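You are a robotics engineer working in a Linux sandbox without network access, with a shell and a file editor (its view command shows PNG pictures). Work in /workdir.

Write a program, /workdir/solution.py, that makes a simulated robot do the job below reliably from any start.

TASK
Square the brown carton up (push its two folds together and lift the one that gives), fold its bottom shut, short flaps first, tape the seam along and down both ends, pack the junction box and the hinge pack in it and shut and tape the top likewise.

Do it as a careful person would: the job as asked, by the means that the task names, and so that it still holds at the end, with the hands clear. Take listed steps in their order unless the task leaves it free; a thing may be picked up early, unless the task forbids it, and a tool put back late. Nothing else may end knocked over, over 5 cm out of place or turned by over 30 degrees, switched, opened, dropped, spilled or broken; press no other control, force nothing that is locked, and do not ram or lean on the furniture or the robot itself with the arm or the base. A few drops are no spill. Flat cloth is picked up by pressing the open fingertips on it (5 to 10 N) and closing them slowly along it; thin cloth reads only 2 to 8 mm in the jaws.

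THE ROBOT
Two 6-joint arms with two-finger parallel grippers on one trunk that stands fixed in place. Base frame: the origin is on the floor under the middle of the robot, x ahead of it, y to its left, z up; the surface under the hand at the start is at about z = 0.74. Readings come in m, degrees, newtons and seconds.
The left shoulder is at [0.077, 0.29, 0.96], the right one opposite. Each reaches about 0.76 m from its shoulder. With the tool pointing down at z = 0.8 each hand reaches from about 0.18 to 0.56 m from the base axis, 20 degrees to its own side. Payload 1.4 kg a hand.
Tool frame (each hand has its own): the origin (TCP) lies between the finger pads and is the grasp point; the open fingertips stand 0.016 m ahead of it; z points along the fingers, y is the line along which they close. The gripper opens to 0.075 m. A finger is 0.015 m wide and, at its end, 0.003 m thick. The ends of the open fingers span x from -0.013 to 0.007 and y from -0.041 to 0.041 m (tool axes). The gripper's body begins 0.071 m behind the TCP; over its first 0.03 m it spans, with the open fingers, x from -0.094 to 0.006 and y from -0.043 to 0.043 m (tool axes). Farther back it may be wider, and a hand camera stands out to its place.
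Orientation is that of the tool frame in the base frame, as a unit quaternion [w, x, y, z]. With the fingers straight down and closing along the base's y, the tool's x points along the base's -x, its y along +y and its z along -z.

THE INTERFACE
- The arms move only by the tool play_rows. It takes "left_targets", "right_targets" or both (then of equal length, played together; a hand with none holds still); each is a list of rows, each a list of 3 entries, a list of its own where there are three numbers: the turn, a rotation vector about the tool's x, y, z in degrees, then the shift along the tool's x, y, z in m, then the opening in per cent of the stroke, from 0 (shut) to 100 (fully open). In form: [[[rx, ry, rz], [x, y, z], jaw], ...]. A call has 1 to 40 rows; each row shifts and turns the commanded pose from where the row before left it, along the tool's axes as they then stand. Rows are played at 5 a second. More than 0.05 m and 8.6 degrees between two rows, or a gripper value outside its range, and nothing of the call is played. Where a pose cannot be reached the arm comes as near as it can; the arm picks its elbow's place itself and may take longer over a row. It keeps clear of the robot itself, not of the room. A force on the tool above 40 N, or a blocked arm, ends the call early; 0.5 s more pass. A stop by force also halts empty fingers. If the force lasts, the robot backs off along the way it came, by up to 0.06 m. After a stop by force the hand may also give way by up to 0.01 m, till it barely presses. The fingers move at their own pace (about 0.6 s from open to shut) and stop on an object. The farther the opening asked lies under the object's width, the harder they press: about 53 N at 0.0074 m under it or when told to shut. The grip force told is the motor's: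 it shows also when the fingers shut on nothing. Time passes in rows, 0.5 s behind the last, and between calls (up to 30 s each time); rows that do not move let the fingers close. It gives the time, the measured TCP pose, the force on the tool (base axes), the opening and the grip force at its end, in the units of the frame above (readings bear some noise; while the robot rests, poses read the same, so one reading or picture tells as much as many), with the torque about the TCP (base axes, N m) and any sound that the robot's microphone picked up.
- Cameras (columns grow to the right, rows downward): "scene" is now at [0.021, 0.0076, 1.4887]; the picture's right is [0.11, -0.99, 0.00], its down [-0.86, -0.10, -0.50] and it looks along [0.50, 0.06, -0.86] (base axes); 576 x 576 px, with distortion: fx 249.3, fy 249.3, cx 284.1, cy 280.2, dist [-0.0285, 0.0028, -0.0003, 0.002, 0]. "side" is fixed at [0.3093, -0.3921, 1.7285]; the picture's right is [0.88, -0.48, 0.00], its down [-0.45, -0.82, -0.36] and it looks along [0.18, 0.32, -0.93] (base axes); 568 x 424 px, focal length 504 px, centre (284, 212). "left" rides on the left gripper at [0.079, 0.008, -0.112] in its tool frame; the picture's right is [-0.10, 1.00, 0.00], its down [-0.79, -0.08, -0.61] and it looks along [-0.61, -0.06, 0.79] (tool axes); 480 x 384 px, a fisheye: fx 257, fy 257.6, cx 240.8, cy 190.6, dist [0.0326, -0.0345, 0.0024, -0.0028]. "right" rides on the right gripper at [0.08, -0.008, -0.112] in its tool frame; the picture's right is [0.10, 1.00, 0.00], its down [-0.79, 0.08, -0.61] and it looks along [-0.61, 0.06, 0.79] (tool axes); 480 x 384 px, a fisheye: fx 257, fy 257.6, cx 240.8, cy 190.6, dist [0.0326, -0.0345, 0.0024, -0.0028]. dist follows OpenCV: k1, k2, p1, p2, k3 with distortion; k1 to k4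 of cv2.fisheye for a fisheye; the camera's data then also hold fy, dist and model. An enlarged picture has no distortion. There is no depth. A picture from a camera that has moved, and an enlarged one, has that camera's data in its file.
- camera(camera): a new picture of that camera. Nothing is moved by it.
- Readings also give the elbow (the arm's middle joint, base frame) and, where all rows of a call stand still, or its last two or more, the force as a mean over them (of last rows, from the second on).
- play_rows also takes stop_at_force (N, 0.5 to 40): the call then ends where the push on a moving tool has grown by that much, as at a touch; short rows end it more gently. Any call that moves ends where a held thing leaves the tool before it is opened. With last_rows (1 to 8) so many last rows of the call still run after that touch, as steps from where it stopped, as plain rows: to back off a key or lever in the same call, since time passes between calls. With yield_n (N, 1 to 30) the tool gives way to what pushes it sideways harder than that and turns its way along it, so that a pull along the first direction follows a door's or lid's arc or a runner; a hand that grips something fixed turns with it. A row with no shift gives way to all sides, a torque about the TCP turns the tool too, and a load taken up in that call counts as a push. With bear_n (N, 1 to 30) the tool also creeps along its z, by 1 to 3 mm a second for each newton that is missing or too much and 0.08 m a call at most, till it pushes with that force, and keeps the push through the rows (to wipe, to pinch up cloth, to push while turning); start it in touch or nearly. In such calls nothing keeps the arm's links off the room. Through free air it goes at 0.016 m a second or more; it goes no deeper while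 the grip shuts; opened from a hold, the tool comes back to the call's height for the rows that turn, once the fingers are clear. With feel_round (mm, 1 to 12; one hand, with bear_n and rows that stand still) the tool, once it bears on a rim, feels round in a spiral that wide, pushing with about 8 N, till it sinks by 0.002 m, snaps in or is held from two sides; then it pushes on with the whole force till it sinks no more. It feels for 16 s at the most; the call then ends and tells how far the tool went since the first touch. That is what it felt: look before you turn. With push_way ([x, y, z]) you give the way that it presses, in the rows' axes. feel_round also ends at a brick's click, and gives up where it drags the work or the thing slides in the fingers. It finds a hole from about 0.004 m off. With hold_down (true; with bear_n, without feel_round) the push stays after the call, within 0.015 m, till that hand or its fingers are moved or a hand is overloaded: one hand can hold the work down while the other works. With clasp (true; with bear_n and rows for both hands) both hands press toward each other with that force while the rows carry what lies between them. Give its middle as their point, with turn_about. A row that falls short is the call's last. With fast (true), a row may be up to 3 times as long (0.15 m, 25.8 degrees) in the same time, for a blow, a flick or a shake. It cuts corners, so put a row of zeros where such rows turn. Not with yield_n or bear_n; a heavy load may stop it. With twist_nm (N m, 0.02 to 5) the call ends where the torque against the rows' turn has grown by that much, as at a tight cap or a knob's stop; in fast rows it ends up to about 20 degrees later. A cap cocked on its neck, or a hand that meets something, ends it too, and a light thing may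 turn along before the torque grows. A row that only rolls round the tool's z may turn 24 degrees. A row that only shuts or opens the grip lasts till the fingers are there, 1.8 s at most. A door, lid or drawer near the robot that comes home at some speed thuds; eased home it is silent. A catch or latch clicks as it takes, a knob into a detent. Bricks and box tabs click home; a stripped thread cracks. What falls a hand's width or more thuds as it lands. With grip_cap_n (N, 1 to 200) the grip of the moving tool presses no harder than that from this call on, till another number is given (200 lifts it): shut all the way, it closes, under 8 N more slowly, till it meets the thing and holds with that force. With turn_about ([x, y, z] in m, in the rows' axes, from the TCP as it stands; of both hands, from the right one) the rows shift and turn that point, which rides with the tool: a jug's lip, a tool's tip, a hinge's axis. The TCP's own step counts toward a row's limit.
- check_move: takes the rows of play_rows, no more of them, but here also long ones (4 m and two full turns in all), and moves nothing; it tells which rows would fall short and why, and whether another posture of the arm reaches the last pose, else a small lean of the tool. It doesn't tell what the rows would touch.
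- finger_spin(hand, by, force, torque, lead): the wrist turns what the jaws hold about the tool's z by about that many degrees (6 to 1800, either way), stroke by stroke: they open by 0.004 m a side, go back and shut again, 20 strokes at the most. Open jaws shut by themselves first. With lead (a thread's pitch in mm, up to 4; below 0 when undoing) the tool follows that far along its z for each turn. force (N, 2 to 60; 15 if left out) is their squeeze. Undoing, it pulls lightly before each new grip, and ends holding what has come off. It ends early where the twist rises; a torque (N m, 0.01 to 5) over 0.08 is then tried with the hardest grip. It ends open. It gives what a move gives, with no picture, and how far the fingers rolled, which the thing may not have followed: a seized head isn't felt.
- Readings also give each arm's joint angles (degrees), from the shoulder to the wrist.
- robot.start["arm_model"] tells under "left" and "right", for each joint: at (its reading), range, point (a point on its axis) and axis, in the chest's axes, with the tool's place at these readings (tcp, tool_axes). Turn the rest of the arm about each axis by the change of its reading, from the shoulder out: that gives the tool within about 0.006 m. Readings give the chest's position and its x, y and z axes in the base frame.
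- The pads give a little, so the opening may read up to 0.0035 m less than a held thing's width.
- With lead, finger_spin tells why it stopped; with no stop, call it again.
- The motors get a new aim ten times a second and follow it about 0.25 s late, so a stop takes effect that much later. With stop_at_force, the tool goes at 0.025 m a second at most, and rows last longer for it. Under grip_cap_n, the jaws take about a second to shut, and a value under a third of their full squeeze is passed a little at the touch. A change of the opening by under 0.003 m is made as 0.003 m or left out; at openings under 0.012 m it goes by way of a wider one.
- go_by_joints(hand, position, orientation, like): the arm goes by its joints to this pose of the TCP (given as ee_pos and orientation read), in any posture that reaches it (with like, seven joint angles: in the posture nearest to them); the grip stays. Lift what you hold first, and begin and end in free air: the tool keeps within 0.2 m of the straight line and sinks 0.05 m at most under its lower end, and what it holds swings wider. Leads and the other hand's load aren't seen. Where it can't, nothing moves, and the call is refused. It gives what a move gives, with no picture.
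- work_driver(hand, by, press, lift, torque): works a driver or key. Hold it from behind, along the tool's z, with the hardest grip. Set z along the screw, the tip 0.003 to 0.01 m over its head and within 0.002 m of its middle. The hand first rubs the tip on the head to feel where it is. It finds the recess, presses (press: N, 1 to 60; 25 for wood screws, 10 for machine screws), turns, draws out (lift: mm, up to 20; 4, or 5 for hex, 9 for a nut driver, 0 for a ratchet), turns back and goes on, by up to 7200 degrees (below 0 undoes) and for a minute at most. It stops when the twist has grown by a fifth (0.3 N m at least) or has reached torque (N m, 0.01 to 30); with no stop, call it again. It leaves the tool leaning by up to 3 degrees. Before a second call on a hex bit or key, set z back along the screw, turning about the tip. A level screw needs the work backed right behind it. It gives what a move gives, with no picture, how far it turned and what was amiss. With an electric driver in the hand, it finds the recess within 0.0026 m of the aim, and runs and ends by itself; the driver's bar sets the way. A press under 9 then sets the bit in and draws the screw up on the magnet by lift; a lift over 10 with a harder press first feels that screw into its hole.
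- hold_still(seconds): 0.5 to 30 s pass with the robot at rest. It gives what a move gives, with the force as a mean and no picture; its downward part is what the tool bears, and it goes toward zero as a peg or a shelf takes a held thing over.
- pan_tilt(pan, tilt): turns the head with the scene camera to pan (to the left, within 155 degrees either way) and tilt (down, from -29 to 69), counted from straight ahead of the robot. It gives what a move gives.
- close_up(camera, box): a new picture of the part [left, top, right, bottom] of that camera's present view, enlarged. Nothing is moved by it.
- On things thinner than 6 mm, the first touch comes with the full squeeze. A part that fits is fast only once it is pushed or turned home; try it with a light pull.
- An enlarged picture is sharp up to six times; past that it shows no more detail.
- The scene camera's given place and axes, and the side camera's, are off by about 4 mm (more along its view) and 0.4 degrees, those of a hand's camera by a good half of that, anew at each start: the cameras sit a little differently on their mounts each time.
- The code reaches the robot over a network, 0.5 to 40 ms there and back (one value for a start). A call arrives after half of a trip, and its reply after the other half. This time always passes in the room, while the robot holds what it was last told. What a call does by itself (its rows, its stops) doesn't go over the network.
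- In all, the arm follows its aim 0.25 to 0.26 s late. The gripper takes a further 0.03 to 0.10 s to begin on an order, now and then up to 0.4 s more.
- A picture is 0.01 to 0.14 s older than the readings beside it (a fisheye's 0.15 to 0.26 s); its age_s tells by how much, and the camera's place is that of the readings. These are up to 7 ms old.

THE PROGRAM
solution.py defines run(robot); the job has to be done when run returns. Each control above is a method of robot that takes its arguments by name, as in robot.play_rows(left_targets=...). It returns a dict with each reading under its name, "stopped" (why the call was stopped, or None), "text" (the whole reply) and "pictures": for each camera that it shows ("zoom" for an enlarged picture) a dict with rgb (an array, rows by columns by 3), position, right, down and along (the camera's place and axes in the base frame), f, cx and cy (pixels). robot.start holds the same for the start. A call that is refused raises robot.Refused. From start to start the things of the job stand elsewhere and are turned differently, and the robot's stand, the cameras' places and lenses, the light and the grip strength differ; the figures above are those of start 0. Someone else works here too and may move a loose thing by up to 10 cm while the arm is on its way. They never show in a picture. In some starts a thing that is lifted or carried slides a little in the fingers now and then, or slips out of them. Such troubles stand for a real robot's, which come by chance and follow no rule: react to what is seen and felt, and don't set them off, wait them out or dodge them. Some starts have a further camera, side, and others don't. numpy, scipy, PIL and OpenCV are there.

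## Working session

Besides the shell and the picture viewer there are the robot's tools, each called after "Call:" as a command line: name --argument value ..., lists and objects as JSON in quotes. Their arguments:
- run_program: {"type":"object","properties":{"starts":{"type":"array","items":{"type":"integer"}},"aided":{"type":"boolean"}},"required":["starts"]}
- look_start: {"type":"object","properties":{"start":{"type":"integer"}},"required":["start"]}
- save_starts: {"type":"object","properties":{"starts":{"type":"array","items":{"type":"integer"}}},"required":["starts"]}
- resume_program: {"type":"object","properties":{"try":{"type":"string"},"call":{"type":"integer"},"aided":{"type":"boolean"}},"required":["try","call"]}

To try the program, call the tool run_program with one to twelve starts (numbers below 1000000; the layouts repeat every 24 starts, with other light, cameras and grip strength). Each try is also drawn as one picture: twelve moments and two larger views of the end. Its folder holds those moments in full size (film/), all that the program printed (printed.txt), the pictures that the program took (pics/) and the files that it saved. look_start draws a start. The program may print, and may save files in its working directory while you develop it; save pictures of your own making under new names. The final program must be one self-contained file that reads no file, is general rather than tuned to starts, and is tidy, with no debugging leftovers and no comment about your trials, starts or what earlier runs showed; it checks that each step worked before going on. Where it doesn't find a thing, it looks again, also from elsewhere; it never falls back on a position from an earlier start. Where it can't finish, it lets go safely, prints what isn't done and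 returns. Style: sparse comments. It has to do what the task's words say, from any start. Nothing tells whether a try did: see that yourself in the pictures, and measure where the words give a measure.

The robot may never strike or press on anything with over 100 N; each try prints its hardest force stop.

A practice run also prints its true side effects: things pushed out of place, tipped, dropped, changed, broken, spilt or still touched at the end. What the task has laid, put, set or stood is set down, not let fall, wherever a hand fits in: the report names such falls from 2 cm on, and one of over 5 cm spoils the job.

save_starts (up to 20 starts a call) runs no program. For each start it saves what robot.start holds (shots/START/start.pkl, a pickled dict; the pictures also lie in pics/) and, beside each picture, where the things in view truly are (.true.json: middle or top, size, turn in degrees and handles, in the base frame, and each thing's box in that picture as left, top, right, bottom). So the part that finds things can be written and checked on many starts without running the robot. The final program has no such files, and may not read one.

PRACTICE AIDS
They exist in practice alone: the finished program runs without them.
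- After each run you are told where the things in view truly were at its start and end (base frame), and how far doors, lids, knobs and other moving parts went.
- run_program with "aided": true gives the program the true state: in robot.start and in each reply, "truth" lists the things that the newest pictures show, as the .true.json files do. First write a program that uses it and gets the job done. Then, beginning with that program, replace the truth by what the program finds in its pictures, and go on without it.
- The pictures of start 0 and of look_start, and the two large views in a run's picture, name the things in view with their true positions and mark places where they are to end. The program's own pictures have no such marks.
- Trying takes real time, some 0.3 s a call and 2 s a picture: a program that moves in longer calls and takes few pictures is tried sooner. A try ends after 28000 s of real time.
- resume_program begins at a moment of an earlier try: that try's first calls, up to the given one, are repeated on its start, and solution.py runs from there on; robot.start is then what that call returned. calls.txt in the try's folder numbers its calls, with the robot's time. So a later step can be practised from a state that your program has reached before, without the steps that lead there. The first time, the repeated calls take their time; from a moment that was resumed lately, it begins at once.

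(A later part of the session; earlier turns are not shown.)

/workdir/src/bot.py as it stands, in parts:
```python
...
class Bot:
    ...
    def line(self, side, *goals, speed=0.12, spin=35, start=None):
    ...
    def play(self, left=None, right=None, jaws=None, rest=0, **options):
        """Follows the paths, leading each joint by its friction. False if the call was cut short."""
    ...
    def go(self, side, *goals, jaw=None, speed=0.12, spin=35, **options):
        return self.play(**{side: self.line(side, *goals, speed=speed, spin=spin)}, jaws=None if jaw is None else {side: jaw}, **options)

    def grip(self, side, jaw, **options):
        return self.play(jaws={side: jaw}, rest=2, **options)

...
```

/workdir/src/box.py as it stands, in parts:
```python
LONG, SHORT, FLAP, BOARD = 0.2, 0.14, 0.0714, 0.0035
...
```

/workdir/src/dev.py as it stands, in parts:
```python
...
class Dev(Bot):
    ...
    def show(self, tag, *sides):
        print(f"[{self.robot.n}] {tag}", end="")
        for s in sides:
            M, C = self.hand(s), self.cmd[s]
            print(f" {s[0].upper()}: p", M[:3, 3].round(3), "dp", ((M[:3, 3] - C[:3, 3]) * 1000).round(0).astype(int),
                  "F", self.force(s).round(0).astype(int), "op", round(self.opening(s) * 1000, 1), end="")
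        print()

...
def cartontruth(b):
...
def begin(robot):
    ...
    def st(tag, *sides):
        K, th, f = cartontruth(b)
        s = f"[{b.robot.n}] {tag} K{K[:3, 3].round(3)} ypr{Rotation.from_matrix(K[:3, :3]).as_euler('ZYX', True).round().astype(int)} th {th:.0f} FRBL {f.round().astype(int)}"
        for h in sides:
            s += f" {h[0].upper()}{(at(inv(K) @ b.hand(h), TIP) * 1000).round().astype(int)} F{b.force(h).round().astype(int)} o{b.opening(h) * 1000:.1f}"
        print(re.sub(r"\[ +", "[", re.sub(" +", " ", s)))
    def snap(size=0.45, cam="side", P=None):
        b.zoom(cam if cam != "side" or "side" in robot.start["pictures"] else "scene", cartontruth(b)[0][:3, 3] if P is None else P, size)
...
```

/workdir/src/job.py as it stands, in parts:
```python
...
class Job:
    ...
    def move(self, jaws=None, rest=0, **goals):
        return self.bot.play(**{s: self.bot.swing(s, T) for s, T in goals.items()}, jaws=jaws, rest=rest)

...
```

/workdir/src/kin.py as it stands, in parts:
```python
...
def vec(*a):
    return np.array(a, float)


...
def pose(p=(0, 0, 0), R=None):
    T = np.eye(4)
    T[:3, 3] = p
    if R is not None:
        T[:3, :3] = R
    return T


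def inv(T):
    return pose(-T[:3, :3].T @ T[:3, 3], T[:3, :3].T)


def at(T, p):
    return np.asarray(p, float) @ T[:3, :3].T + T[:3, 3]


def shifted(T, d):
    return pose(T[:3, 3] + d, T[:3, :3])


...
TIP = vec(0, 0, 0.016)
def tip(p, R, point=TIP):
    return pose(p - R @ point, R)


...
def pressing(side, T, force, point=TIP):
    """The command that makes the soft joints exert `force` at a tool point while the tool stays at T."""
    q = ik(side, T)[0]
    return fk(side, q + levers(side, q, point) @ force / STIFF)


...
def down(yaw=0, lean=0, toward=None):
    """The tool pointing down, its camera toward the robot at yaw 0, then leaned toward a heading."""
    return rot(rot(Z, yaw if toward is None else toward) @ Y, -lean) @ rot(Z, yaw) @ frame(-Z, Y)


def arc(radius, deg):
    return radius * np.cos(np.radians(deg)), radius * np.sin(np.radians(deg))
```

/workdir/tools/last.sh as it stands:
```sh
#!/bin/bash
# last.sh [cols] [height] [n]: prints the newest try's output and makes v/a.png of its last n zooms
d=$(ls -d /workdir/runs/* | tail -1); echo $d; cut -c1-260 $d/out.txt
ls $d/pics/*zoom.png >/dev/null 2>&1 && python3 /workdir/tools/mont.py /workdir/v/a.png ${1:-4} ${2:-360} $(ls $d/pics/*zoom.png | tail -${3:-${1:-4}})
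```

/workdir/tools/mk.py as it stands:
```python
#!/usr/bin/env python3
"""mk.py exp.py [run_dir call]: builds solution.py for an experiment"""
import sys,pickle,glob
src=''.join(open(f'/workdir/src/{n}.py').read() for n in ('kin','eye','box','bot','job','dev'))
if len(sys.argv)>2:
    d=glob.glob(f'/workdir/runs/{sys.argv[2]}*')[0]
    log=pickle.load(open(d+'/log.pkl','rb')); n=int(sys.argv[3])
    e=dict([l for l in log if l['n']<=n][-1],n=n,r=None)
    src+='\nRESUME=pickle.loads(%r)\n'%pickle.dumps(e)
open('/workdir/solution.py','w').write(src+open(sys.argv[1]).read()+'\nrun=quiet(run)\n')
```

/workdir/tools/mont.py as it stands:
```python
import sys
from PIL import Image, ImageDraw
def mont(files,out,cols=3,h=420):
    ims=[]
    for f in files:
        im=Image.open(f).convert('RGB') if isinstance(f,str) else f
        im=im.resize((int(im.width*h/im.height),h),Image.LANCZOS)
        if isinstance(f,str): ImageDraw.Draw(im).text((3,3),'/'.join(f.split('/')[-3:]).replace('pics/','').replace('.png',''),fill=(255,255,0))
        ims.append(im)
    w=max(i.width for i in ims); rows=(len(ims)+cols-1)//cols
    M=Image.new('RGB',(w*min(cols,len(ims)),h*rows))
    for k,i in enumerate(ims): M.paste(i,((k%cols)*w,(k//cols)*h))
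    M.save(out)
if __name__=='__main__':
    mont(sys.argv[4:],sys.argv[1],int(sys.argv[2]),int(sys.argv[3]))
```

Call:
resume_program --try "031_start10" --call 41 --aided true

```text
start 10: the program ran to its end; ended at 94 s after 20 calls; force stops 0; side effects: carton back bottom is still touched; junction box is still touched; picture: runs/032_start10/film.png
truly, at the start (base frame, m): brown carton middle [0.485, -0.015, 0.75], turned -84.0 degrees; junction box middle [0.399, 0.188, 0.769], turned -84.0 degrees; brown carton inside top [0.446, -0.019, 0.822], turned -84.0 degrees; hinge pack middle [0.544, 0.283, 0.765], turned 23.0 degrees; brown carton right bottom flap middle [0.425, -0.192, 0.753], turned to -0.0 degrees (shut 90.0, open 0.0); red tape gun middle [0.555, -0.399, 0.777], turned 6.0 degrees; brown carton back bottom flap middle [0.418, -0.162, 0.759], turned to 0.0 degrees (shut 90.0, open 0.0); brown carton back wall middle [0.499, -0.154, 0.759], turned to 178.0 degrees (shut 90.0, open 0.0)
truly, at the end (base frame, m): brown carton middle [0.486, -0.02, 0.763], turned -89.0 degrees; junction box middle [0.4, 0.203, 0.769], turned -89.0 degrees; brown carton inside top [0.454, -0.016, 0.838], turned -89.0 degrees; hinge pack middle [0.544, 0.283, 0.765], turned 23.0 degrees; brown carton back bottom flap middle [0.428, -0.067, 0.925], turned to -35.2 degrees (shut 90.0, open 0.0); brown carton left bottom flap middle [0.415, 0.057, 0.833], turned to 0.0 degrees (shut 90.0, open 0.0); brown carton left wall middle [0.492, 0.058, 0.825], turned to 66.7 degrees (shut 90.0, open 0.0); brown carton right bottom flap middle [0.417, -0.145, 0.842], turned to 0.7 degrees (shut 90.0, open 0.0); brown carton back wall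 middle [0.5, -0.068, 0.897], turned to 113.3 degrees (shut 90.0, open 0.0); brown carton front bottom flap middle [0.406, -0.02, 0.771], turned to 0.4 degrees (shut 90.0, open 0.0); brown carton left top flap middle [0.57, 0.059, 0.818], turned to -1.3 degrees (shut 90.0, open 0.0); brown carton right wall middle [0.494, -0.146, 0.834], turned to 66.7 degrees (shut 90.0, open 0.0); brown carton front top flap middle [0.567, -0.019, 0.757], turned to 3.6 degrees (shut 90.0, open 0.0); brown carton back top flap middle [0.581, -0.068, 0.889], turned to -0.9 degrees (shut 90.0, open 0.0); brown carton right top flap middle [0.571, -0.144, 0.827], turned to 1.3 degrees (shut 90.0, open 0.0); red tape gun middle [0.555, -0.399, 0.777], turned 6.0 degrees
truly, parts that move: brown carton right bottom flap turns from 90 (shut) to 0 (open) degrees: -0 at the start, -0 to 0.8 on the way, 0.7 at the end; brown carton back bottom flap turns from 90 (shut) to 0 (open) degrees: 0 at the start, -42.1 to 0 on the way, -35.2 at the end; brown carton back wall turns from 90 (shut) to 0 (open) degrees: 178 at the start, 76.2 to 178 on the way, 113.3 at the end; brown carton left bottom flap turns from 90 (shut) to 0 (open) degrees: 0 at the start, 0 to 0 on the way, 0 at the end; brown carton right wall turns from 90 (shut) to 0 (open) degrees: 2 at the start, 2 to 103.8 on the way, 66.7 at the end; brown carton left wall turns from 90 (shut) to 0 (open) degrees: 2 at the start, 2 to 103.8 on the way, 66.7 at the end; brown carton front bottom flap turns from 90 (shut) to 0 (open) degrees: 0 at the start, 0 to 0.4 on the way, 0.4 at the end; brown carton right top flap turns from 90 (shut) to 0 (open) degrees: -0 at the start, -0 to 1.5 on the way, 1.3 at the end
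```

```bash
cd /workdir && tools/last.sh 3 360 3
```

```text
/workdir/runs/032_start10
0.034776564683707406 -0.09021354449233676 0.06280889970577024
[42] lift30 K[0.495 -0.023 0.835] ypr[-86 -5 -5] th 22 FRBL [0 1 -38 0 3 1 -1 -2] L[-90 -18 -62] F[-4 2 4] o0.0 R[163 -83 21] F[0 -4 -4] o2.9
      exerts [-1.5  2.5  1.7] [-0.38  0.33 -0.05]
[43] lift40 K[0.495 -0.023 0.833] ypr[-86 -4 -4] th 34 FRBL [0 1 -38 0 4 1 -1 -2] L[-90 -19 -62] F[-3 1 4] o0.0 R[149 -84 47] F[0 -1 -3] o2.9
      exerts [-2.8  2.9  3.5] [-1.    0.24 -0.26]
[44] lift50 K[0.494 -0.024 0.832] ypr[-85 -4 -4] th 47 FRBL [0 1 -38 0 4 1 -1 -1] L[-91 -19 -61] F[-4 2 4] o0.0 R[129 -84 71] F[1 -2 -4] o2.9
      exerts [-2.6  1.5  0.9] [-0.3  0.2 -0.1]
[45] lift60 K[0.493 -0.022 0.832] ypr[-86 -4 -4] th 55 FRBL [0 1 -38 0 4 1 -1 -1] L[-94 -18 -64] F[-1 2 6] o0.0 R[113 -84 83] F[-2 -6 -2] o2.9
      exerts [-4.3  3.   1.8] [-0.85 -0.02 -0.42]
[46] lift70 K[0.493 -0.024 0.831] ypr[-86 -4 -4] th 68 FRBL [0 1 -38 0 3 1 -1 -1] L[-98 -18 -67] F[1 2 4] o0.0 R[87 -84 98] F[-1 -4 -1] o2.9
      exerts [-2.7  1.1  1.2] [-0.52  0.19 -0.06]
[49] lift80 K[0.491 -0.03 0.83 ] ypr[-86 -3 -4] th 82 FRBL [0 1 -37 0 4 1 -1 -1] L[-102 -19 -74] F[0 2 2] o0.0 R[52 -85 107] F[-1 -5 -1] o2.9
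      exerts [-2.3  0.2  0.3] [-0.31  0.15 -0.01]
[50] lift90 K[0.49 -0.032 0.833] ypr[-88 -3 -6] th 89 FRBL [0 1 -35 0 4 1 -1 -1] L[-100 -17 -79] F[-3 5 1] o0.0 R[36 -87 107] F[-2 -7 1] o2.9
      exerts [-5.4  2.  -0.7] [-0.61 -0.23 -0.29]
[51] lift100 K[0.489 -0.03 0.833] ypr[-90 -3 -6] th 93 FRBL [0 1 -34 0 5 1 -1 -1] L[-100 -17 -79] F[-4 5 1] o0.0 R[25 -88 106] F[-1 -8 2] o2.9
      exerts [-5.9  2.3 -2.5] [-0.43 -0.18 -0.02]
[52] lift110 K[0.489 -0.032 0.834] ypr[-92 -4 -6] th 98 FRBL [0 1 -33 0 5 1 -1 -1] L[-99 -22 -79] F[-2 7 1] o0.0 R[12 -89 104] F[-3 -9 3] o2.9
      exerts [-13.9   7.3  -1.8] [-1.86 -1.24 -1.41]
[53] lift120 K[0.49 -0.034 0.834] ypr[-95 -5 -4] th 100 FRBL [0 1 -32 0 4 1 -1 -1] L[-99 -29 -78] F[0 9 1] o0.0 R[7 -90 102] F[-6 -12 6] o3.2
      exerts [-14.9   9.   -5.4] [-1.56 -1.19 -1.13]
[54] lift130 K[0.489 -0.039 0.829] ypr[-100 -3 -1] th 104 FRBL [0 1 -32 0 1 1 -1 -1] L[-100 -40 -74] F[2 8 0] o0.0 R[-3 -91 99] F[-8 -15 8] o5.1
      exerts [-14.4  10.6  -7.8] [-1.31 -0.95 -0.65]
[56] back110 K[0.495 -0.028 0.832] ypr[-91 -5 -2] th 100 FRBL [0 1 -35 0 2 1 -1 -1] L[-138 -46 -64] F[3 -2 -1] o0.0 R[10 -86 105] F[1 3 0] o3.8
      exerts [-1.4  0.2 -0.5] [-0.4   0.08  0.06]
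[57] back95 K[0.494 -0.02 0.831] ypr[-90 -4 -4] th 87 FRBL [0 1 -35 0 4 1 -1 -1] L[-130 -40 -69] F[2 -1 -2] o0.0 R[42 -86 107] F[0 3 1] o3.2
      exerts [-2.4  0.3  0.8] [-0.7  -0.25 -0.38]
[58] back85 K[0.494 -0.018 0.833] ypr[-90 -3 -5] th 76 FRBL [0 1 -35 0 4 1 -1 -1] L[-127 -38 -71] F[4 0 -2] o0.0 R[69 -85 103] F[1 3 2] o3.2
      exerts [-2.8  0.3  0.4] [-0.56 -0.32 -0.39]
[59] back75 K[0.494 -0.016 0.834] ypr[-89 -3 -6] th 67 FRBL [0 1 -35 0 4 1 -1 -1] L[-125 -36 -74] F[3 -1 -2] o0.0 R[91 -85 96] F[2 2 0] o2.9
      exerts [-0.9  0.3 -0.4] [-0.27 -0.13 -0.06]
[60] wait K[0.494 -0.016 0.834] ypr[-89 -3 -6] th 67 FRBL [0 1 -35 0 4 1 -1 -1]
```

View /workdir/v/a.png

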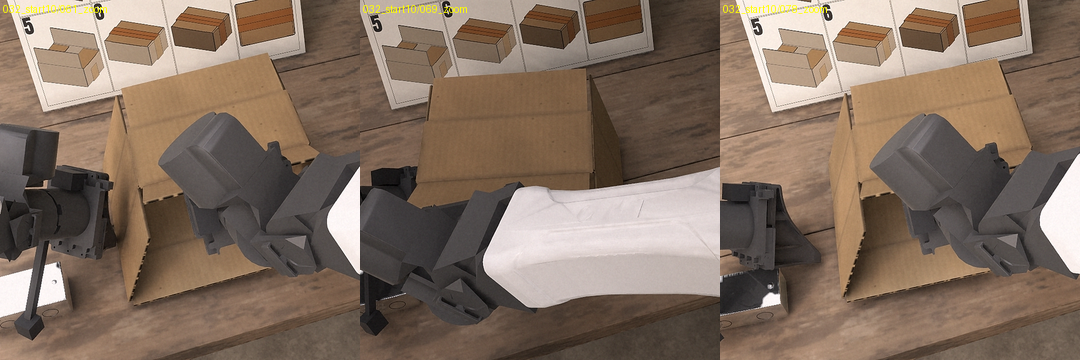

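```bash
cd /workdir && cat > exp/e18.py <<'E'

def run(robot):
    b,j=begin(robot); O=np.zeros(3)
    t=b.truth["junction box"]; p=vec(*t["centre"]); R=down(t["yaw"],10)
    j.move(left=pose(p+Z*0.08,R)); b.go("left",pose(p,R),speed=0.06); b.grip("left",0,grip_cap_n=15)
    q=vec(0.40,0.33,p[2]); b.go("left",pose(p+Z*0.03,R),pose(q+Z*0.03,R),pose(q,R)); b.show("box","left"); b.grip("left",100); b.go("left",pose(q+Z*0.1,R))
    K,th,f=cartontruth(b)
    C=pose([*K[:2,3],j.z],K[:3,:3]); U,V=C[:3,0],C[:3,1]; yaw=np.degrees(np.arctan2(U[1],U[0]))
    RL=down(-30,45,-50); RR=lambda lean: down(yaw+180,lean,yaw+90)
    P=lambda u,v,h,R,pt=TIP: tip(at(C,[u,v,h]),R,pt)
    LOWER=lambda o: vec(0,o/2,0.016); print(RR(30)[:,1])
    u=0.18
    j.move(left=P(0.09,0.02,0.06,RL),right=P(u,-0.13,0.05,RR(22),LOWER(.075)),jaws={"left":0,"right":100})
    b.play(left=b.line("left",P(0.09,0.02,0.009,RL),speed=0.06),right=b.line("right",P(u,-0.128,0.005,RR(22),LOWER(.075)),speed=0.06),rest=1); st("table","left","right")
    b.go("left",pressing("left",b.cmd["left"],-Z*18),rest=1)
    b.go("right",P(u,-0.11,0.004,RR(22),LOWER(.075)),speed=0.03,rest=1); st("touch","left","right")
    for grp in ((0,),(2,4,6,8,10),range(13,32,3)):
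        path=[]
        for a in grp:
            c,s=arc(1,a); Ft=min(a,25)/5; Fr=np.interp(a,(10,31),(6,3))
            path.append(pressing("right",P(u,-0.114+FLAP*(1-c),0.003+FLAP*s,RR(np.interp(a,(10,31),(22,45))),LOWER(.075)),Ft*(s*V+c*Z)+Fr*(c*V-s*Z)-Z*0.5,LOWER(.075)))
        b.go("right",*path,speed=0.04,rest=1); st(f"a{a}","left","right")
    b.go("right",P(u,-0.076,0.028,RR(45),LOWER(.075)),speed=0.04,rest=1); st("under","left","right")
    for o in (.06,.045,.03,.015):
        b.go("right",P(u,-0.076,0.028,RR(45),LOWER(o)),jaw=o/.00075); st("closing","right")
    b.go("left",P(0.09,0.02,0.012,RL),P(0.07,0.02,0.06,RL)); st("free")
    b.grip("right",0,grip_cap_n=200); st("pinch","left","right")
    RS=lambda a: down(yaw+80,np.interp(a,(30,100),(30,55)),np.interp(a,(30,100),(-50,-75)))
    j.move(left=P(-0.082,-0.025,0.05,RS(0))); b.go("left",P(-0.082,-0.025,0.005,RS(0)),speed=0.05); st("hold","left")
    v0,h0=at(inv(C)@b.cmd["right"],O)[1:]
    for a in (15,30,45,60,75,90,100,110):
        c,s=arc(0.14,a)
        b.play(left=b.line("left",P(-0.085,-0.025,np.interp(a,(45,90),(0.005,0.025)),RS(a))),right=b.line("right",pressing("right",P(u-0.14+c,v0,h0+s+0.008,RR(np.interp(a,(0,45),(45,58))),O),(c*Z-s*U)*20+Z,O),speed=0.05),rest=1); st(f"lift{a}","left","right")
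    snap()
    b.go("left",P(-0.15,-0.025,0.03,RS(110)),speed=0.05); st("left off")
    b.go("right",shifted(b.cmd["right"],Z*0.04),rest=2); st("air")
    b.play(right=[b.cmd["right"]],rest=35); st("wait")
    snap()
E
python3 tools/mk.py exp/e18.py 030 22
```

```text
(no output)
```

Call:
resume_program --try "030_start10" --call 22 --aided true

```text
start 10: the program ran to its end; ended at 92 s after 36 calls; force stops 0; side effects: none; picture: runs/033_start10/film.png
truly, at the start (base frame, m): brown carton middle [0.485, -0.015, 0.75], turned -84.0 degrees; junction box middle [0.399, 0.188, 0.769], turned -84.0 degrees; brown carton inside top [0.446, -0.019, 0.822], turned -84.0 degrees; hinge pack middle [0.544, 0.283, 0.765], turned 23.0 degrees; brown carton right bottom flap middle [0.425, -0.192, 0.753], turned to -0.0 degrees (shut 90.0, open 0.0); red tape gun middle [0.555, -0.399, 0.777], turned 6.0 degrees; brown carton back bottom flap middle [0.418, -0.162, 0.759], turned to 0.0 degrees (shut 90.0, open 0.0); brown carton back wall middle [0.499, -0.154, 0.759], turned to 178.0 degrees (shut 90.0, open 0.0)
truly, at the end (base frame, m): brown carton middle [0.485, -0.015, 0.75], turned -83.0 degrees; junction box middle [0.39, 0.328, 0.769], turned -85.0 degrees; brown carton inside top [0.445, -0.02, 0.822], turned -83.0 degrees; hinge pack middle [0.544, 0.283, 0.765], turned 23.0 degrees; brown carton left wall middle [0.481, 0.015, 0.756], turned to 2.0 degrees (shut 90.0, open 0.0); brown carton left bottom flap middle [0.404, 0.005, 0.756], turned to 0.0 degrees (shut 90.0, open 0.0); brown carton front bottom flap middle [0.404, -0.025, 0.75], turned to 0.0 degrees (shut 90.0, open 0.0); brown carton left top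 flap middle [0.558, 0.024, 0.756], turned to 0.0 degrees (shut 90.0, open 0.0); brown carton front top flap middle [0.565, -0.005, 0.75], turned to 0.2 degrees (shut 90.0, open 0.0); brown carton back bottom flap middle [0.421, -0.164, 0.759], turned to 0.5 degrees (shut 90.0, open 0.0); brown carton back wall middle [0.502, -0.154, 0.759], turned to 178.0 degrees (shut 90.0, open 0.0); brown carton back top flap middle [0.582, -0.144, 0.759], turned to 0.0 degrees (shut 90.0, open 0.0); leaflet middle [0.829, -0.04, 0.881], turned -84.0 degrees
truly, parts that move: brown carton right bottom flap turns from 90 (shut) to 0 (open) degrees: -0 at the start, -0.1 to -0 on the way, -0.1 at the end; brown carton back bottom flap turns from 90 (shut) to 0 (open) degrees: 0 at the start, -6.8 to 0.5 on the way, 0.5 at the end; brown carton back wall turns from 90 (shut) to 0 (open) degrees: 178 at the start, 178 to 178 on the way, 178 at the end; brown carton left bottom flap turns from 90 (shut) to 0 (open) degrees: 0 at the start, 0 to 0 on the way, 0 at the end; brown carton right wall turns from 90 (shut) to 0 (open) degrees: 2 at the start, 2 to 2 on the way, 2 at the end; brown carton left wall turns from 90 (shut) to 0 (open) degrees: 2 at the start, 2 to 2 on the way, 2 at the end; brown carton front bottom flap turns from 90 (shut) to 0 (open) degrees: 0 at the start, 0 to 0 on the way, 0 at the end; brown carton right top flap turns from 90 (shut) to 0 (open) degrees: -0 at the start, -0 to 0.1 on the way, 0.1 at the end
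```

```bash
cd /workdir && tools/last.sh 3 360 3
```

```text
/workdir/runs/033_start10
[26] box L: p [0.395 0.331 0.768] dp [-5  1 -1] F [0 0 1] op 52.8
[-0.8615 -0.0881 -0.5   ]
[30] table K[0.485 -0.015 0.822] ypr[-84 0 0] th 2 FRBL [0 0 0 0 0 0 0 0] L[94 19 -56] F[0 0 2] o0.0 R[180 -94 -54] F[0 1 1] o74.9
[32] touch K[0.485 -0.015 0.822] ypr[-84 0 0] th 2 FRBL [0 0 0 0 0 0 0 0] L[87 12 -67] F[-3 2 21] o0.0 R[178 -74 -54] F[-4 0 1] o74.9
[33] a0 K[0.485 -0.015 0.822] ypr[-83 0 0] th 2 FRBL [0 0 -1 0 0 0 0 0] L[87 12 -67] F[0 0 21] o0.0 R[178 -69 -50] F[-3 0 -2] o74.9
[34] a10 K[0.484 -0.015 0.822] ypr[-83 0 0] th 2 FRBL [0 0 -7 0 0 0 0 0] L[87 12 -67] F[-1 1 19] o0.0 R[179 -69 -43] F[-5 -1 -4] o74.9
[35] a31 K[0.485 -0.015 0.822] ypr[-83 0 0] th 2 FRBL [0 0 0 0 0 0 0 0] L[87 12 -67] F[-1 2 21] o0.0 R[170 -45 34] F[2 2 -1] o74.9
[36] under K[0.485 -0.015 0.822] ypr[-83 0 0] th 2 FRBL [0 0 0 0 0 0 0 0] L[87 12 -67] F[-1 1 22] o0.0 R[177 -52 -18] F[-2 -1 2] o74.9
[37] closing K[0.485 -0.015 0.822] ypr[-83 0 0] th 2 FRBL [0 0 0 0 0 0 0 0] R[178 -60 -26] F[0 0 2] o60.2
[38] closing K[0.485 -0.015 0.822] ypr[-83 0 0] th 2 FRBL [0 0 0 0 0 0 0 0] R[179 -66 -32] F[0 0 3] o45.1
[39] closing K[0.485 -0.015 0.822] ypr[-83 0 0] th 2 FRBL [0 0 0 0 0 0 0 0] R[179 -71 -37] F[0 0 3] o30.1
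[40] closing K[0.485 -0.015 0.822] ypr[-83 0 0] th 2 FRBL [0 0 0 0 0 0 0 0] R[180 -77 -41] F[1 -2 3] o15.0
[41] free K[0.484 -0.015 0.822] ypr[-83 0 0] th 2 FRBL [0 0 0 0 0 0 0 0]
[42] pinch K[0.484 -0.015 0.822] ypr[-83 0 0] th 2 FRBL [0 0 0 0 0 0 0 0] L[67 18 -20] F[3 -3 -1] o0.0 R[179 -77 -41] F[0 0 2] o0.0
[44] hold K[0.484 -0.015 0.822] ypr[-83 0 0] th 2 FRBL [0 0 0 0 0 0 0 0] L[-85 -23 -65] F[0 1 2] o0.0
[45] lift15 K[0.485 -0.015 0.822] ypr[-83 0 0] th 2 FRBL [0 0 0 0 0 0 0 0] L[-86 -21 -64] F[2 -2 1] o0.0 R[170 -59 26] F[1 0 -3] o0.0
[46] lift30 K[0.485 -0.015 0.822] ypr[-83 0 0] th 2 FRBL [0 0 0 0 0 0 0 0] L[-86 -21 -64] F[0 -1 1] o0.0 R[148 -56 65] F[0 -1 -2] o0.0
[47] lift45 K[0.485 -0.015 0.822] ypr[-83 0 0] th 2 FRBL [0 0 0 0 0 0 0 0] L[-87 -21 -64] F[2 0 1] o0.0 R[122 -58 92] F[0 0 -2] o0.0
[48] lift60 K[0.485 -0.015 0.822] ypr[-83 0 0] th 2 FRBL [0 0 0 0 0 0 0 0] L[-89 -20 -60] F[3 -1 0] o0.0 R[92 -60 111] F[1 0 -1] o0.0
[49] lift75 K[0.485 -0.015 0.822] ypr[-83 0 0] th 2 FRBL [0 0 0 0 0 0 0 0] L[-89 -21 -53] F[1 0 2] o0.0 R[57 -64 120] F[-1 -4 0] o0.0
[50] lift90 K[0.485 -0.015 0.822] ypr[-83 0 0] th 2 FRBL [0 0 0 0 0 0 0 0] L[-88 -19 -45] F[-2 1 2] o0.0 R[20 -67 120] F[-2 -3 0] o0.0
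[51] lift100 K[0.485 -0.015 0.822] ypr[-83 0 0] th 2 FRBL [0 0 0 0 0 0 0 0] L[-88 -19 -46] F[-4 -1 2] o0.0 R[-4 -69 114] F[-1 -2 0] o0.0
[52] lift110 K[0.485 -0.015 0.822] ypr[-83 0 0] th 2 FRBL [0 0 0 0 0 0 0 0] L[-88 -19 -46] F[-4 1 1] o0.0 R[-26 -69 106] F[0 -4 0] o0.0
[55] left off K[0.485 -0.015 0.822] ypr[-83 0 0] th 2 FRBL [0 0 0 0 0 0 0 0]
[56] air K[0.485 -0.015 0.822] ypr[-83 0 0] th 2 FRBL [0 0 0 0 0 0 0 0]
[57] wait K[0.485 -0.015 0.822] ypr[-83 0 0] th 2 FRBL [0 0 0 0 0 0 0 0]
```

```bash
cd /workdir; ls; ls src exp tools; cat src/kin.py src/bot.py
```

```text
exp
pics
runs
shots
solution.py
src
start0
tools
v
exp:
e1.py
e10.py
e11.py
e12.py
e13.py
e14.py
e15.py
e16.py
e17.py
e18.py
e2.py
e3.py
e4.py
e5.py
e6.py
e7.py
e8.py
e9.py

src:
bot.py
box.py
dev.py
eye.py
job.py
kin.py

tools:
fr.py
last.sh
mk.py
mont.py
ortho.py
import numpy as np
import cv2
from scipy.spatial.transform import Rotation
from scipy.optimize import least_squares

X, Y, Z = np.eye(3)
BASE = {"left": np.array([0.06, 0.3, 0.96]), "right": np.array([0.06, -0.3, 0.96])}
UPPER, FORE, FORE_BEND, WRIST = 0.264, np.hypot(0.245, 0.06), np.arctan2(0.06, 0.245), 0.074
REACH = UPPER + FORE - 0.006
TCP = np.array([0.044, 0.0, 0.1663])
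LOW = np.radians([-148, -88, -66, -88, -88, -118])
HIGH = np.radians([148, 118, 85, 88, 88, 118])
FLANGE = np.array([[0.0, 0, 1], [0, 1, 0], [-1, 0, 0]])


def vec(*a):
    return np.array(a, float)


def unit(v):
    v = np.asarray(v, float)
    return v / np.linalg.norm(v)


def expm(w):
    return cv2.Rodrigues(np.asarray(w, float))[0]


def logm(R):
    return Rotation.from_matrix(R).as_rotvec()


def rot(axis, deg):
    return expm(unit(axis) * np.radians(deg))


def pose(p=(0, 0, 0), R=None):
    T = np.eye(4)
    T[:3, 3] = p
    if R is not None:
        T[:3, :3] = R
    return T


def inv(T):
    return pose(-T[:3, :3].T @ T[:3, 3], T[:3, :3].T)


def at(T, p):
    return np.asarray(p, float) @ T[:3, :3].T + T[:3, 3]


def shifted(T, d):
    return pose(T[:3, 3] + d, T[:3, :3])


def blend(A, B, t):
    R = A[:3, :3] @ expm(t * logm(A[:3, :3].T @ B[:3, :3]))
    return pose(A[:3, 3] + t * (B[:3, 3] - A[:3, 3]), R)


def frame(z, y):
    z = unit(z)
    x = unit(np.cross(y, z))
    return np.column_stack([x, np.cross(z, x), z])


def wrap(deg, period=360):
    return (deg + period / 2) % period - period / 2


def chain(side, q):
    """Joint origins, joint axes and the tool pose at joint angles q."""
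    R = expm(Z * q[0])
    p = BASE[side]
    points, axes = [p], [Z]
    for step, axis, angle in (((0.02, 0, 0), Y, q[1]), ((0, 0, UPPER), Y, q[2]), ((0.245, 0, 0.06), Y, q[3]),
                              ((WRIST, 0, 0), -Z, q[4]), ((0, 0, 0), X, q[5])):
        p = p + R @ step
        points.append(p)
        axes.append(R @ axis)
        R = R @ expm(axis * angle)
    R = R @ FLANGE
    return np.array(points), np.array(axes), pose(p + R @ TCP, R)


def fk(side, q):
    return chain(side, q)[2]


def ik(side, T):
    """Elbow-up joint angles for a tool pose, and their least distance from a limit in degrees."""
    w = T[:3, 3] - T[:3, :3] @ TCP - BASE[side]
    yaw = np.arctan2(w[1], w[0])
    R = expm(-Z * yaw) @ T[:3, :3] @ FLANGE.T
    pitch = np.arctan2(-R[2, 0], R[0, 0])
    if pitch < -np.pi / 2:
        pitch += 2 * np.pi
    swing = -np.arcsin(np.clip(R[1, 0], -1, 1))
    roll = np.arctan2(-R[1, 2], R[1, 1])
    r = np.hypot(w[0], w[1]) - 0.02 - WRIST * np.cos(pitch)
    h = w[2] + WRIST * np.sin(pitch)
    d = np.hypot(r, h)
    elbow = np.arccos(np.clip((min(d, REACH) ** 2 - UPPER ** 2 - FORE ** 2) / (2 * UPPER * FORE), -1, 1))
    q2 = np.arctan2(r, h) - np.arctan2(FORE * np.sin(elbow), UPPER + FORE * np.cos(elbow))
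    q3 = elbow + FORE_BEND - np.pi / 2
    q = np.array([yaw, q2, q3, pitch - q2 - q3, swing, roll])
    stretch = (REACH - d) * 500
    return q, min(np.degrees(np.minimum(q - LOW, HIGH - q)).min(), stretch)


def reachable(side, T):
    q, margin = ik(side, T)
    return T if margin > 1.5 else fk(side, np.clip(q, LOW + 0.026, HIGH - 0.026))


STIFF = vec(75, 75, 75, 9, 9, 9)
TIP = vec(0, 0, 0.016)


def tip(p, R, point=TIP):
    return pose(p - R @ point, R)


def levers(side, q, point):
    points, axes, T = chain(side, q)
    return np.cross(axes, at(T, point) - points)


def pressing(side, T, force, point=TIP):
    """The command that makes the soft joints exert `force` at a tool point while the tool stays at T."""
    q = ik(side, T)[0]
    return fk(side, q + levers(side, q, point) @ force / STIFF)


def droop(q):
    return vec(0, 0, 0, 0.018 * np.cos(q[1:4].sum()), 0, 0)


def down(yaw=0, lean=0, toward=None):
    """The tool pointing down, its camera toward the robot at yaw 0, then leaned toward a heading."""
    return rot(rot(Z, yaw if toward is None else toward) @ Y, -lean) @ rot(Z, yaw) @ frame(-Z, Y)


def arc(radius, deg):
    return radius * np.cos(np.radians(deg)), radius * np.sin(np.radians(deg))


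import re
SIDES = ("left", "right")
FRICTION = np.radians([0.3, 0.85, 0.85, 1.1, 0.75, 1.0])


class Halt(Exception):
    pass


class Bot:
    def __init__(self, robot):
        self.robot = robot
        self.last = robot.start
        self.offset = {s: np.zeros(6) for s in SIDES}
        self.cmd = {s: self.hand(s) for s in SIDES}
        self.sent = {s: self.read(s) for s in SIDES}
        self.drag = {s: np.zeros(6) for s in SIDES}
        self.jaw = {s: 100.0 for s in SIDES}
        self.load = {s: (0.0, TIP) for s in SIDES}

    def read(self, side):
        w, x, y, z = self.last[side + "_orientation"]
        return pose(self.last[side + "_ee_pos"], Rotation.from_quat([x, y, z, w]).as_matrix())

    def hand(self, side):
        q = ik(side, self.read(side))[0]
        return fk(side, q + self.offset[side] + droop(q))

    def opening(self, side):
        return self.last[side + "_opening"]

    def force(self, side):
        return vec(*self.last.get(side + "_mean force", self.last[side + "_force"]))

    def line(self, side, *goals, speed=0.12, spin=35, start=None):
        path, A = [], self.cmd[side] if start is None else start
        for B in goals:
            n = int(np.ceil(max(np.linalg.norm(B[:3, 3] - A[:3, 3]) / (0.2 * speed),
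                                np.degrees(np.linalg.norm(logm(A[:3, :3].T @ B[:3, :3]))) / (0.2 * spin), 1)))
            path += [blend(A, B, (i + 1) / n) for i in range(n)]
            A = B
        return path

    def swing(self, side, B, start=None):
        A = self.cmd[side] if start is None else start
        qa, qb = ik(side, A)[0], ik(side, B)[0]
        for n in range(1, 200):
            path = [A] + [fk(side, qa + (qb - qa) * (i + 1) / n) for i in range(n - 1)] + [B]
            steps = [inv(P) @ Q for P, Q in zip(path, path[1:])]
            if all(np.linalg.norm(D[:3, 3]) < 0.04 and np.linalg.norm(logm(D[:3, :3])) < 0.13 for D in steps):
                break
        return path[1:]

    def play(self, left=None, right=None, jaws=None, rest=0, **options):
        """Follows the paths, leading each joint by its friction. False if the call was cut short."""
        paths = {s: list(p) for s, p in zip(SIDES, (left, right)) if p is not None}
        for s, value in (jaws or {}).items():
            self.jaw[s] = float(value)
            paths.setdefault(s, [self.cmd[s]])
        state = {s: (self.cmd[s], self.sent[s], self.drag[s]) for s in paths}
        rows = []
        for i in range(max(map(len, paths.values())) + rest):
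            new, parts = {}, 1
            for s, (aim, sent, drag) in state.items():
                T = paths[s][min(i, len(paths[s]) - 1)]
                q, margin = ik(s, T)
                if margin < 0 and i == len(paths[s]) - 1:
                    print("!! limit", s, round(margin, 1), np.degrees(q).round(0))
                drag = np.clip(drag + (q - ik(s, aim)[0]) / 0.003, -1, 1)
                sag = levers(s, q, self.load[s][1])[:, 2] * self.load[s][0] / STIFF
                new[s] = T, fk(s, np.clip(q - self.offset[s] - droop(q) + sag + FRICTION * drag, LOW + 0.01, HIGH - 0.01)), drag
                D = inv(sent) @ new[s][1]
                parts = max(parts, int(np.linalg.norm(D[:3, 3]) / 0.049) + 1, int(np.linalg.norm(logm(D[:3, :3])) / 0.148) + 1)
            rows += [{s: (blend(state[s][0], new[s][0], k / parts), blend(state[s][1], new[s][1], k / parts), new[s][2]) for s in paths}
                     for k in range(1, parts + 1)]
            state = new
        for first in range(0, len(rows), 40):
            chunk, args = rows[first:first + 40], {}
            for s in paths:
                sent = [self.sent[s]] + [row[s][1] for row in chunk]
                steps = [inv(P) @ Q for P, Q in zip(sent, sent[1:])]
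                args[s + "_targets"] = [[np.degrees(logm(D[:3, :3])).tolist(), D[:3, 3].tolist(), self.jaw[s]] for D in steps]
            self.last = self.robot.play_rows(**args, **options)
            why = self.last["stopped"] or next((v for k, v in self.last.items() if "out of reach" in k), "")
            row = re.search(r"row (\d+)", why)
            for s in paths:
                self.cmd[s], self.sent[s], self.drag[s] = chunk[int(row.group(1)) - 1 if row else -1][s]
            if "now the measured" in why:
                for s in SIDES:
                    self.cmd[s], self.sent[s] = self.hand(s), self.read(s)
                    self.drag[s] = np.zeros(6)
            self.after()
            if why:
                print("!! stopped", why)
                return False
        return True

    def home(self, side, T):
        x, y, z, w = Rotation.from_matrix(T[:3, :3]).as_quat()
        self.last = self.robot.go_by_joints(hand=side, position=T[:3, 3].tolist(), orientation=[w, x, y, z])
        self.cmd[side], self.sent[side], self.drag[side] = T, T, np.zeros(6)
        self.after()

    def after(self):
        pass

    def go(self, side, *goals, jaw=None, speed=0.12, spin=35, **options):
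        return self.play(**{side: self.line(side, *goals, speed=speed, spin=spin)}, jaws=None if jaw is None else {side: jaw}, **options)

    def grip(self, side, jaw, **options):
        return self.play(jaws={side: jaw}, rest=2, **options)

    def settle(self, side, goal, rounds=2):
        for _ in range(rounds):
            error = ik(side, goal)[0] - ik(side, self.hand(side))[0]
            self.go(side, fk(side, ik(side, self.cmd[side])[0] + error), rest=1)
```

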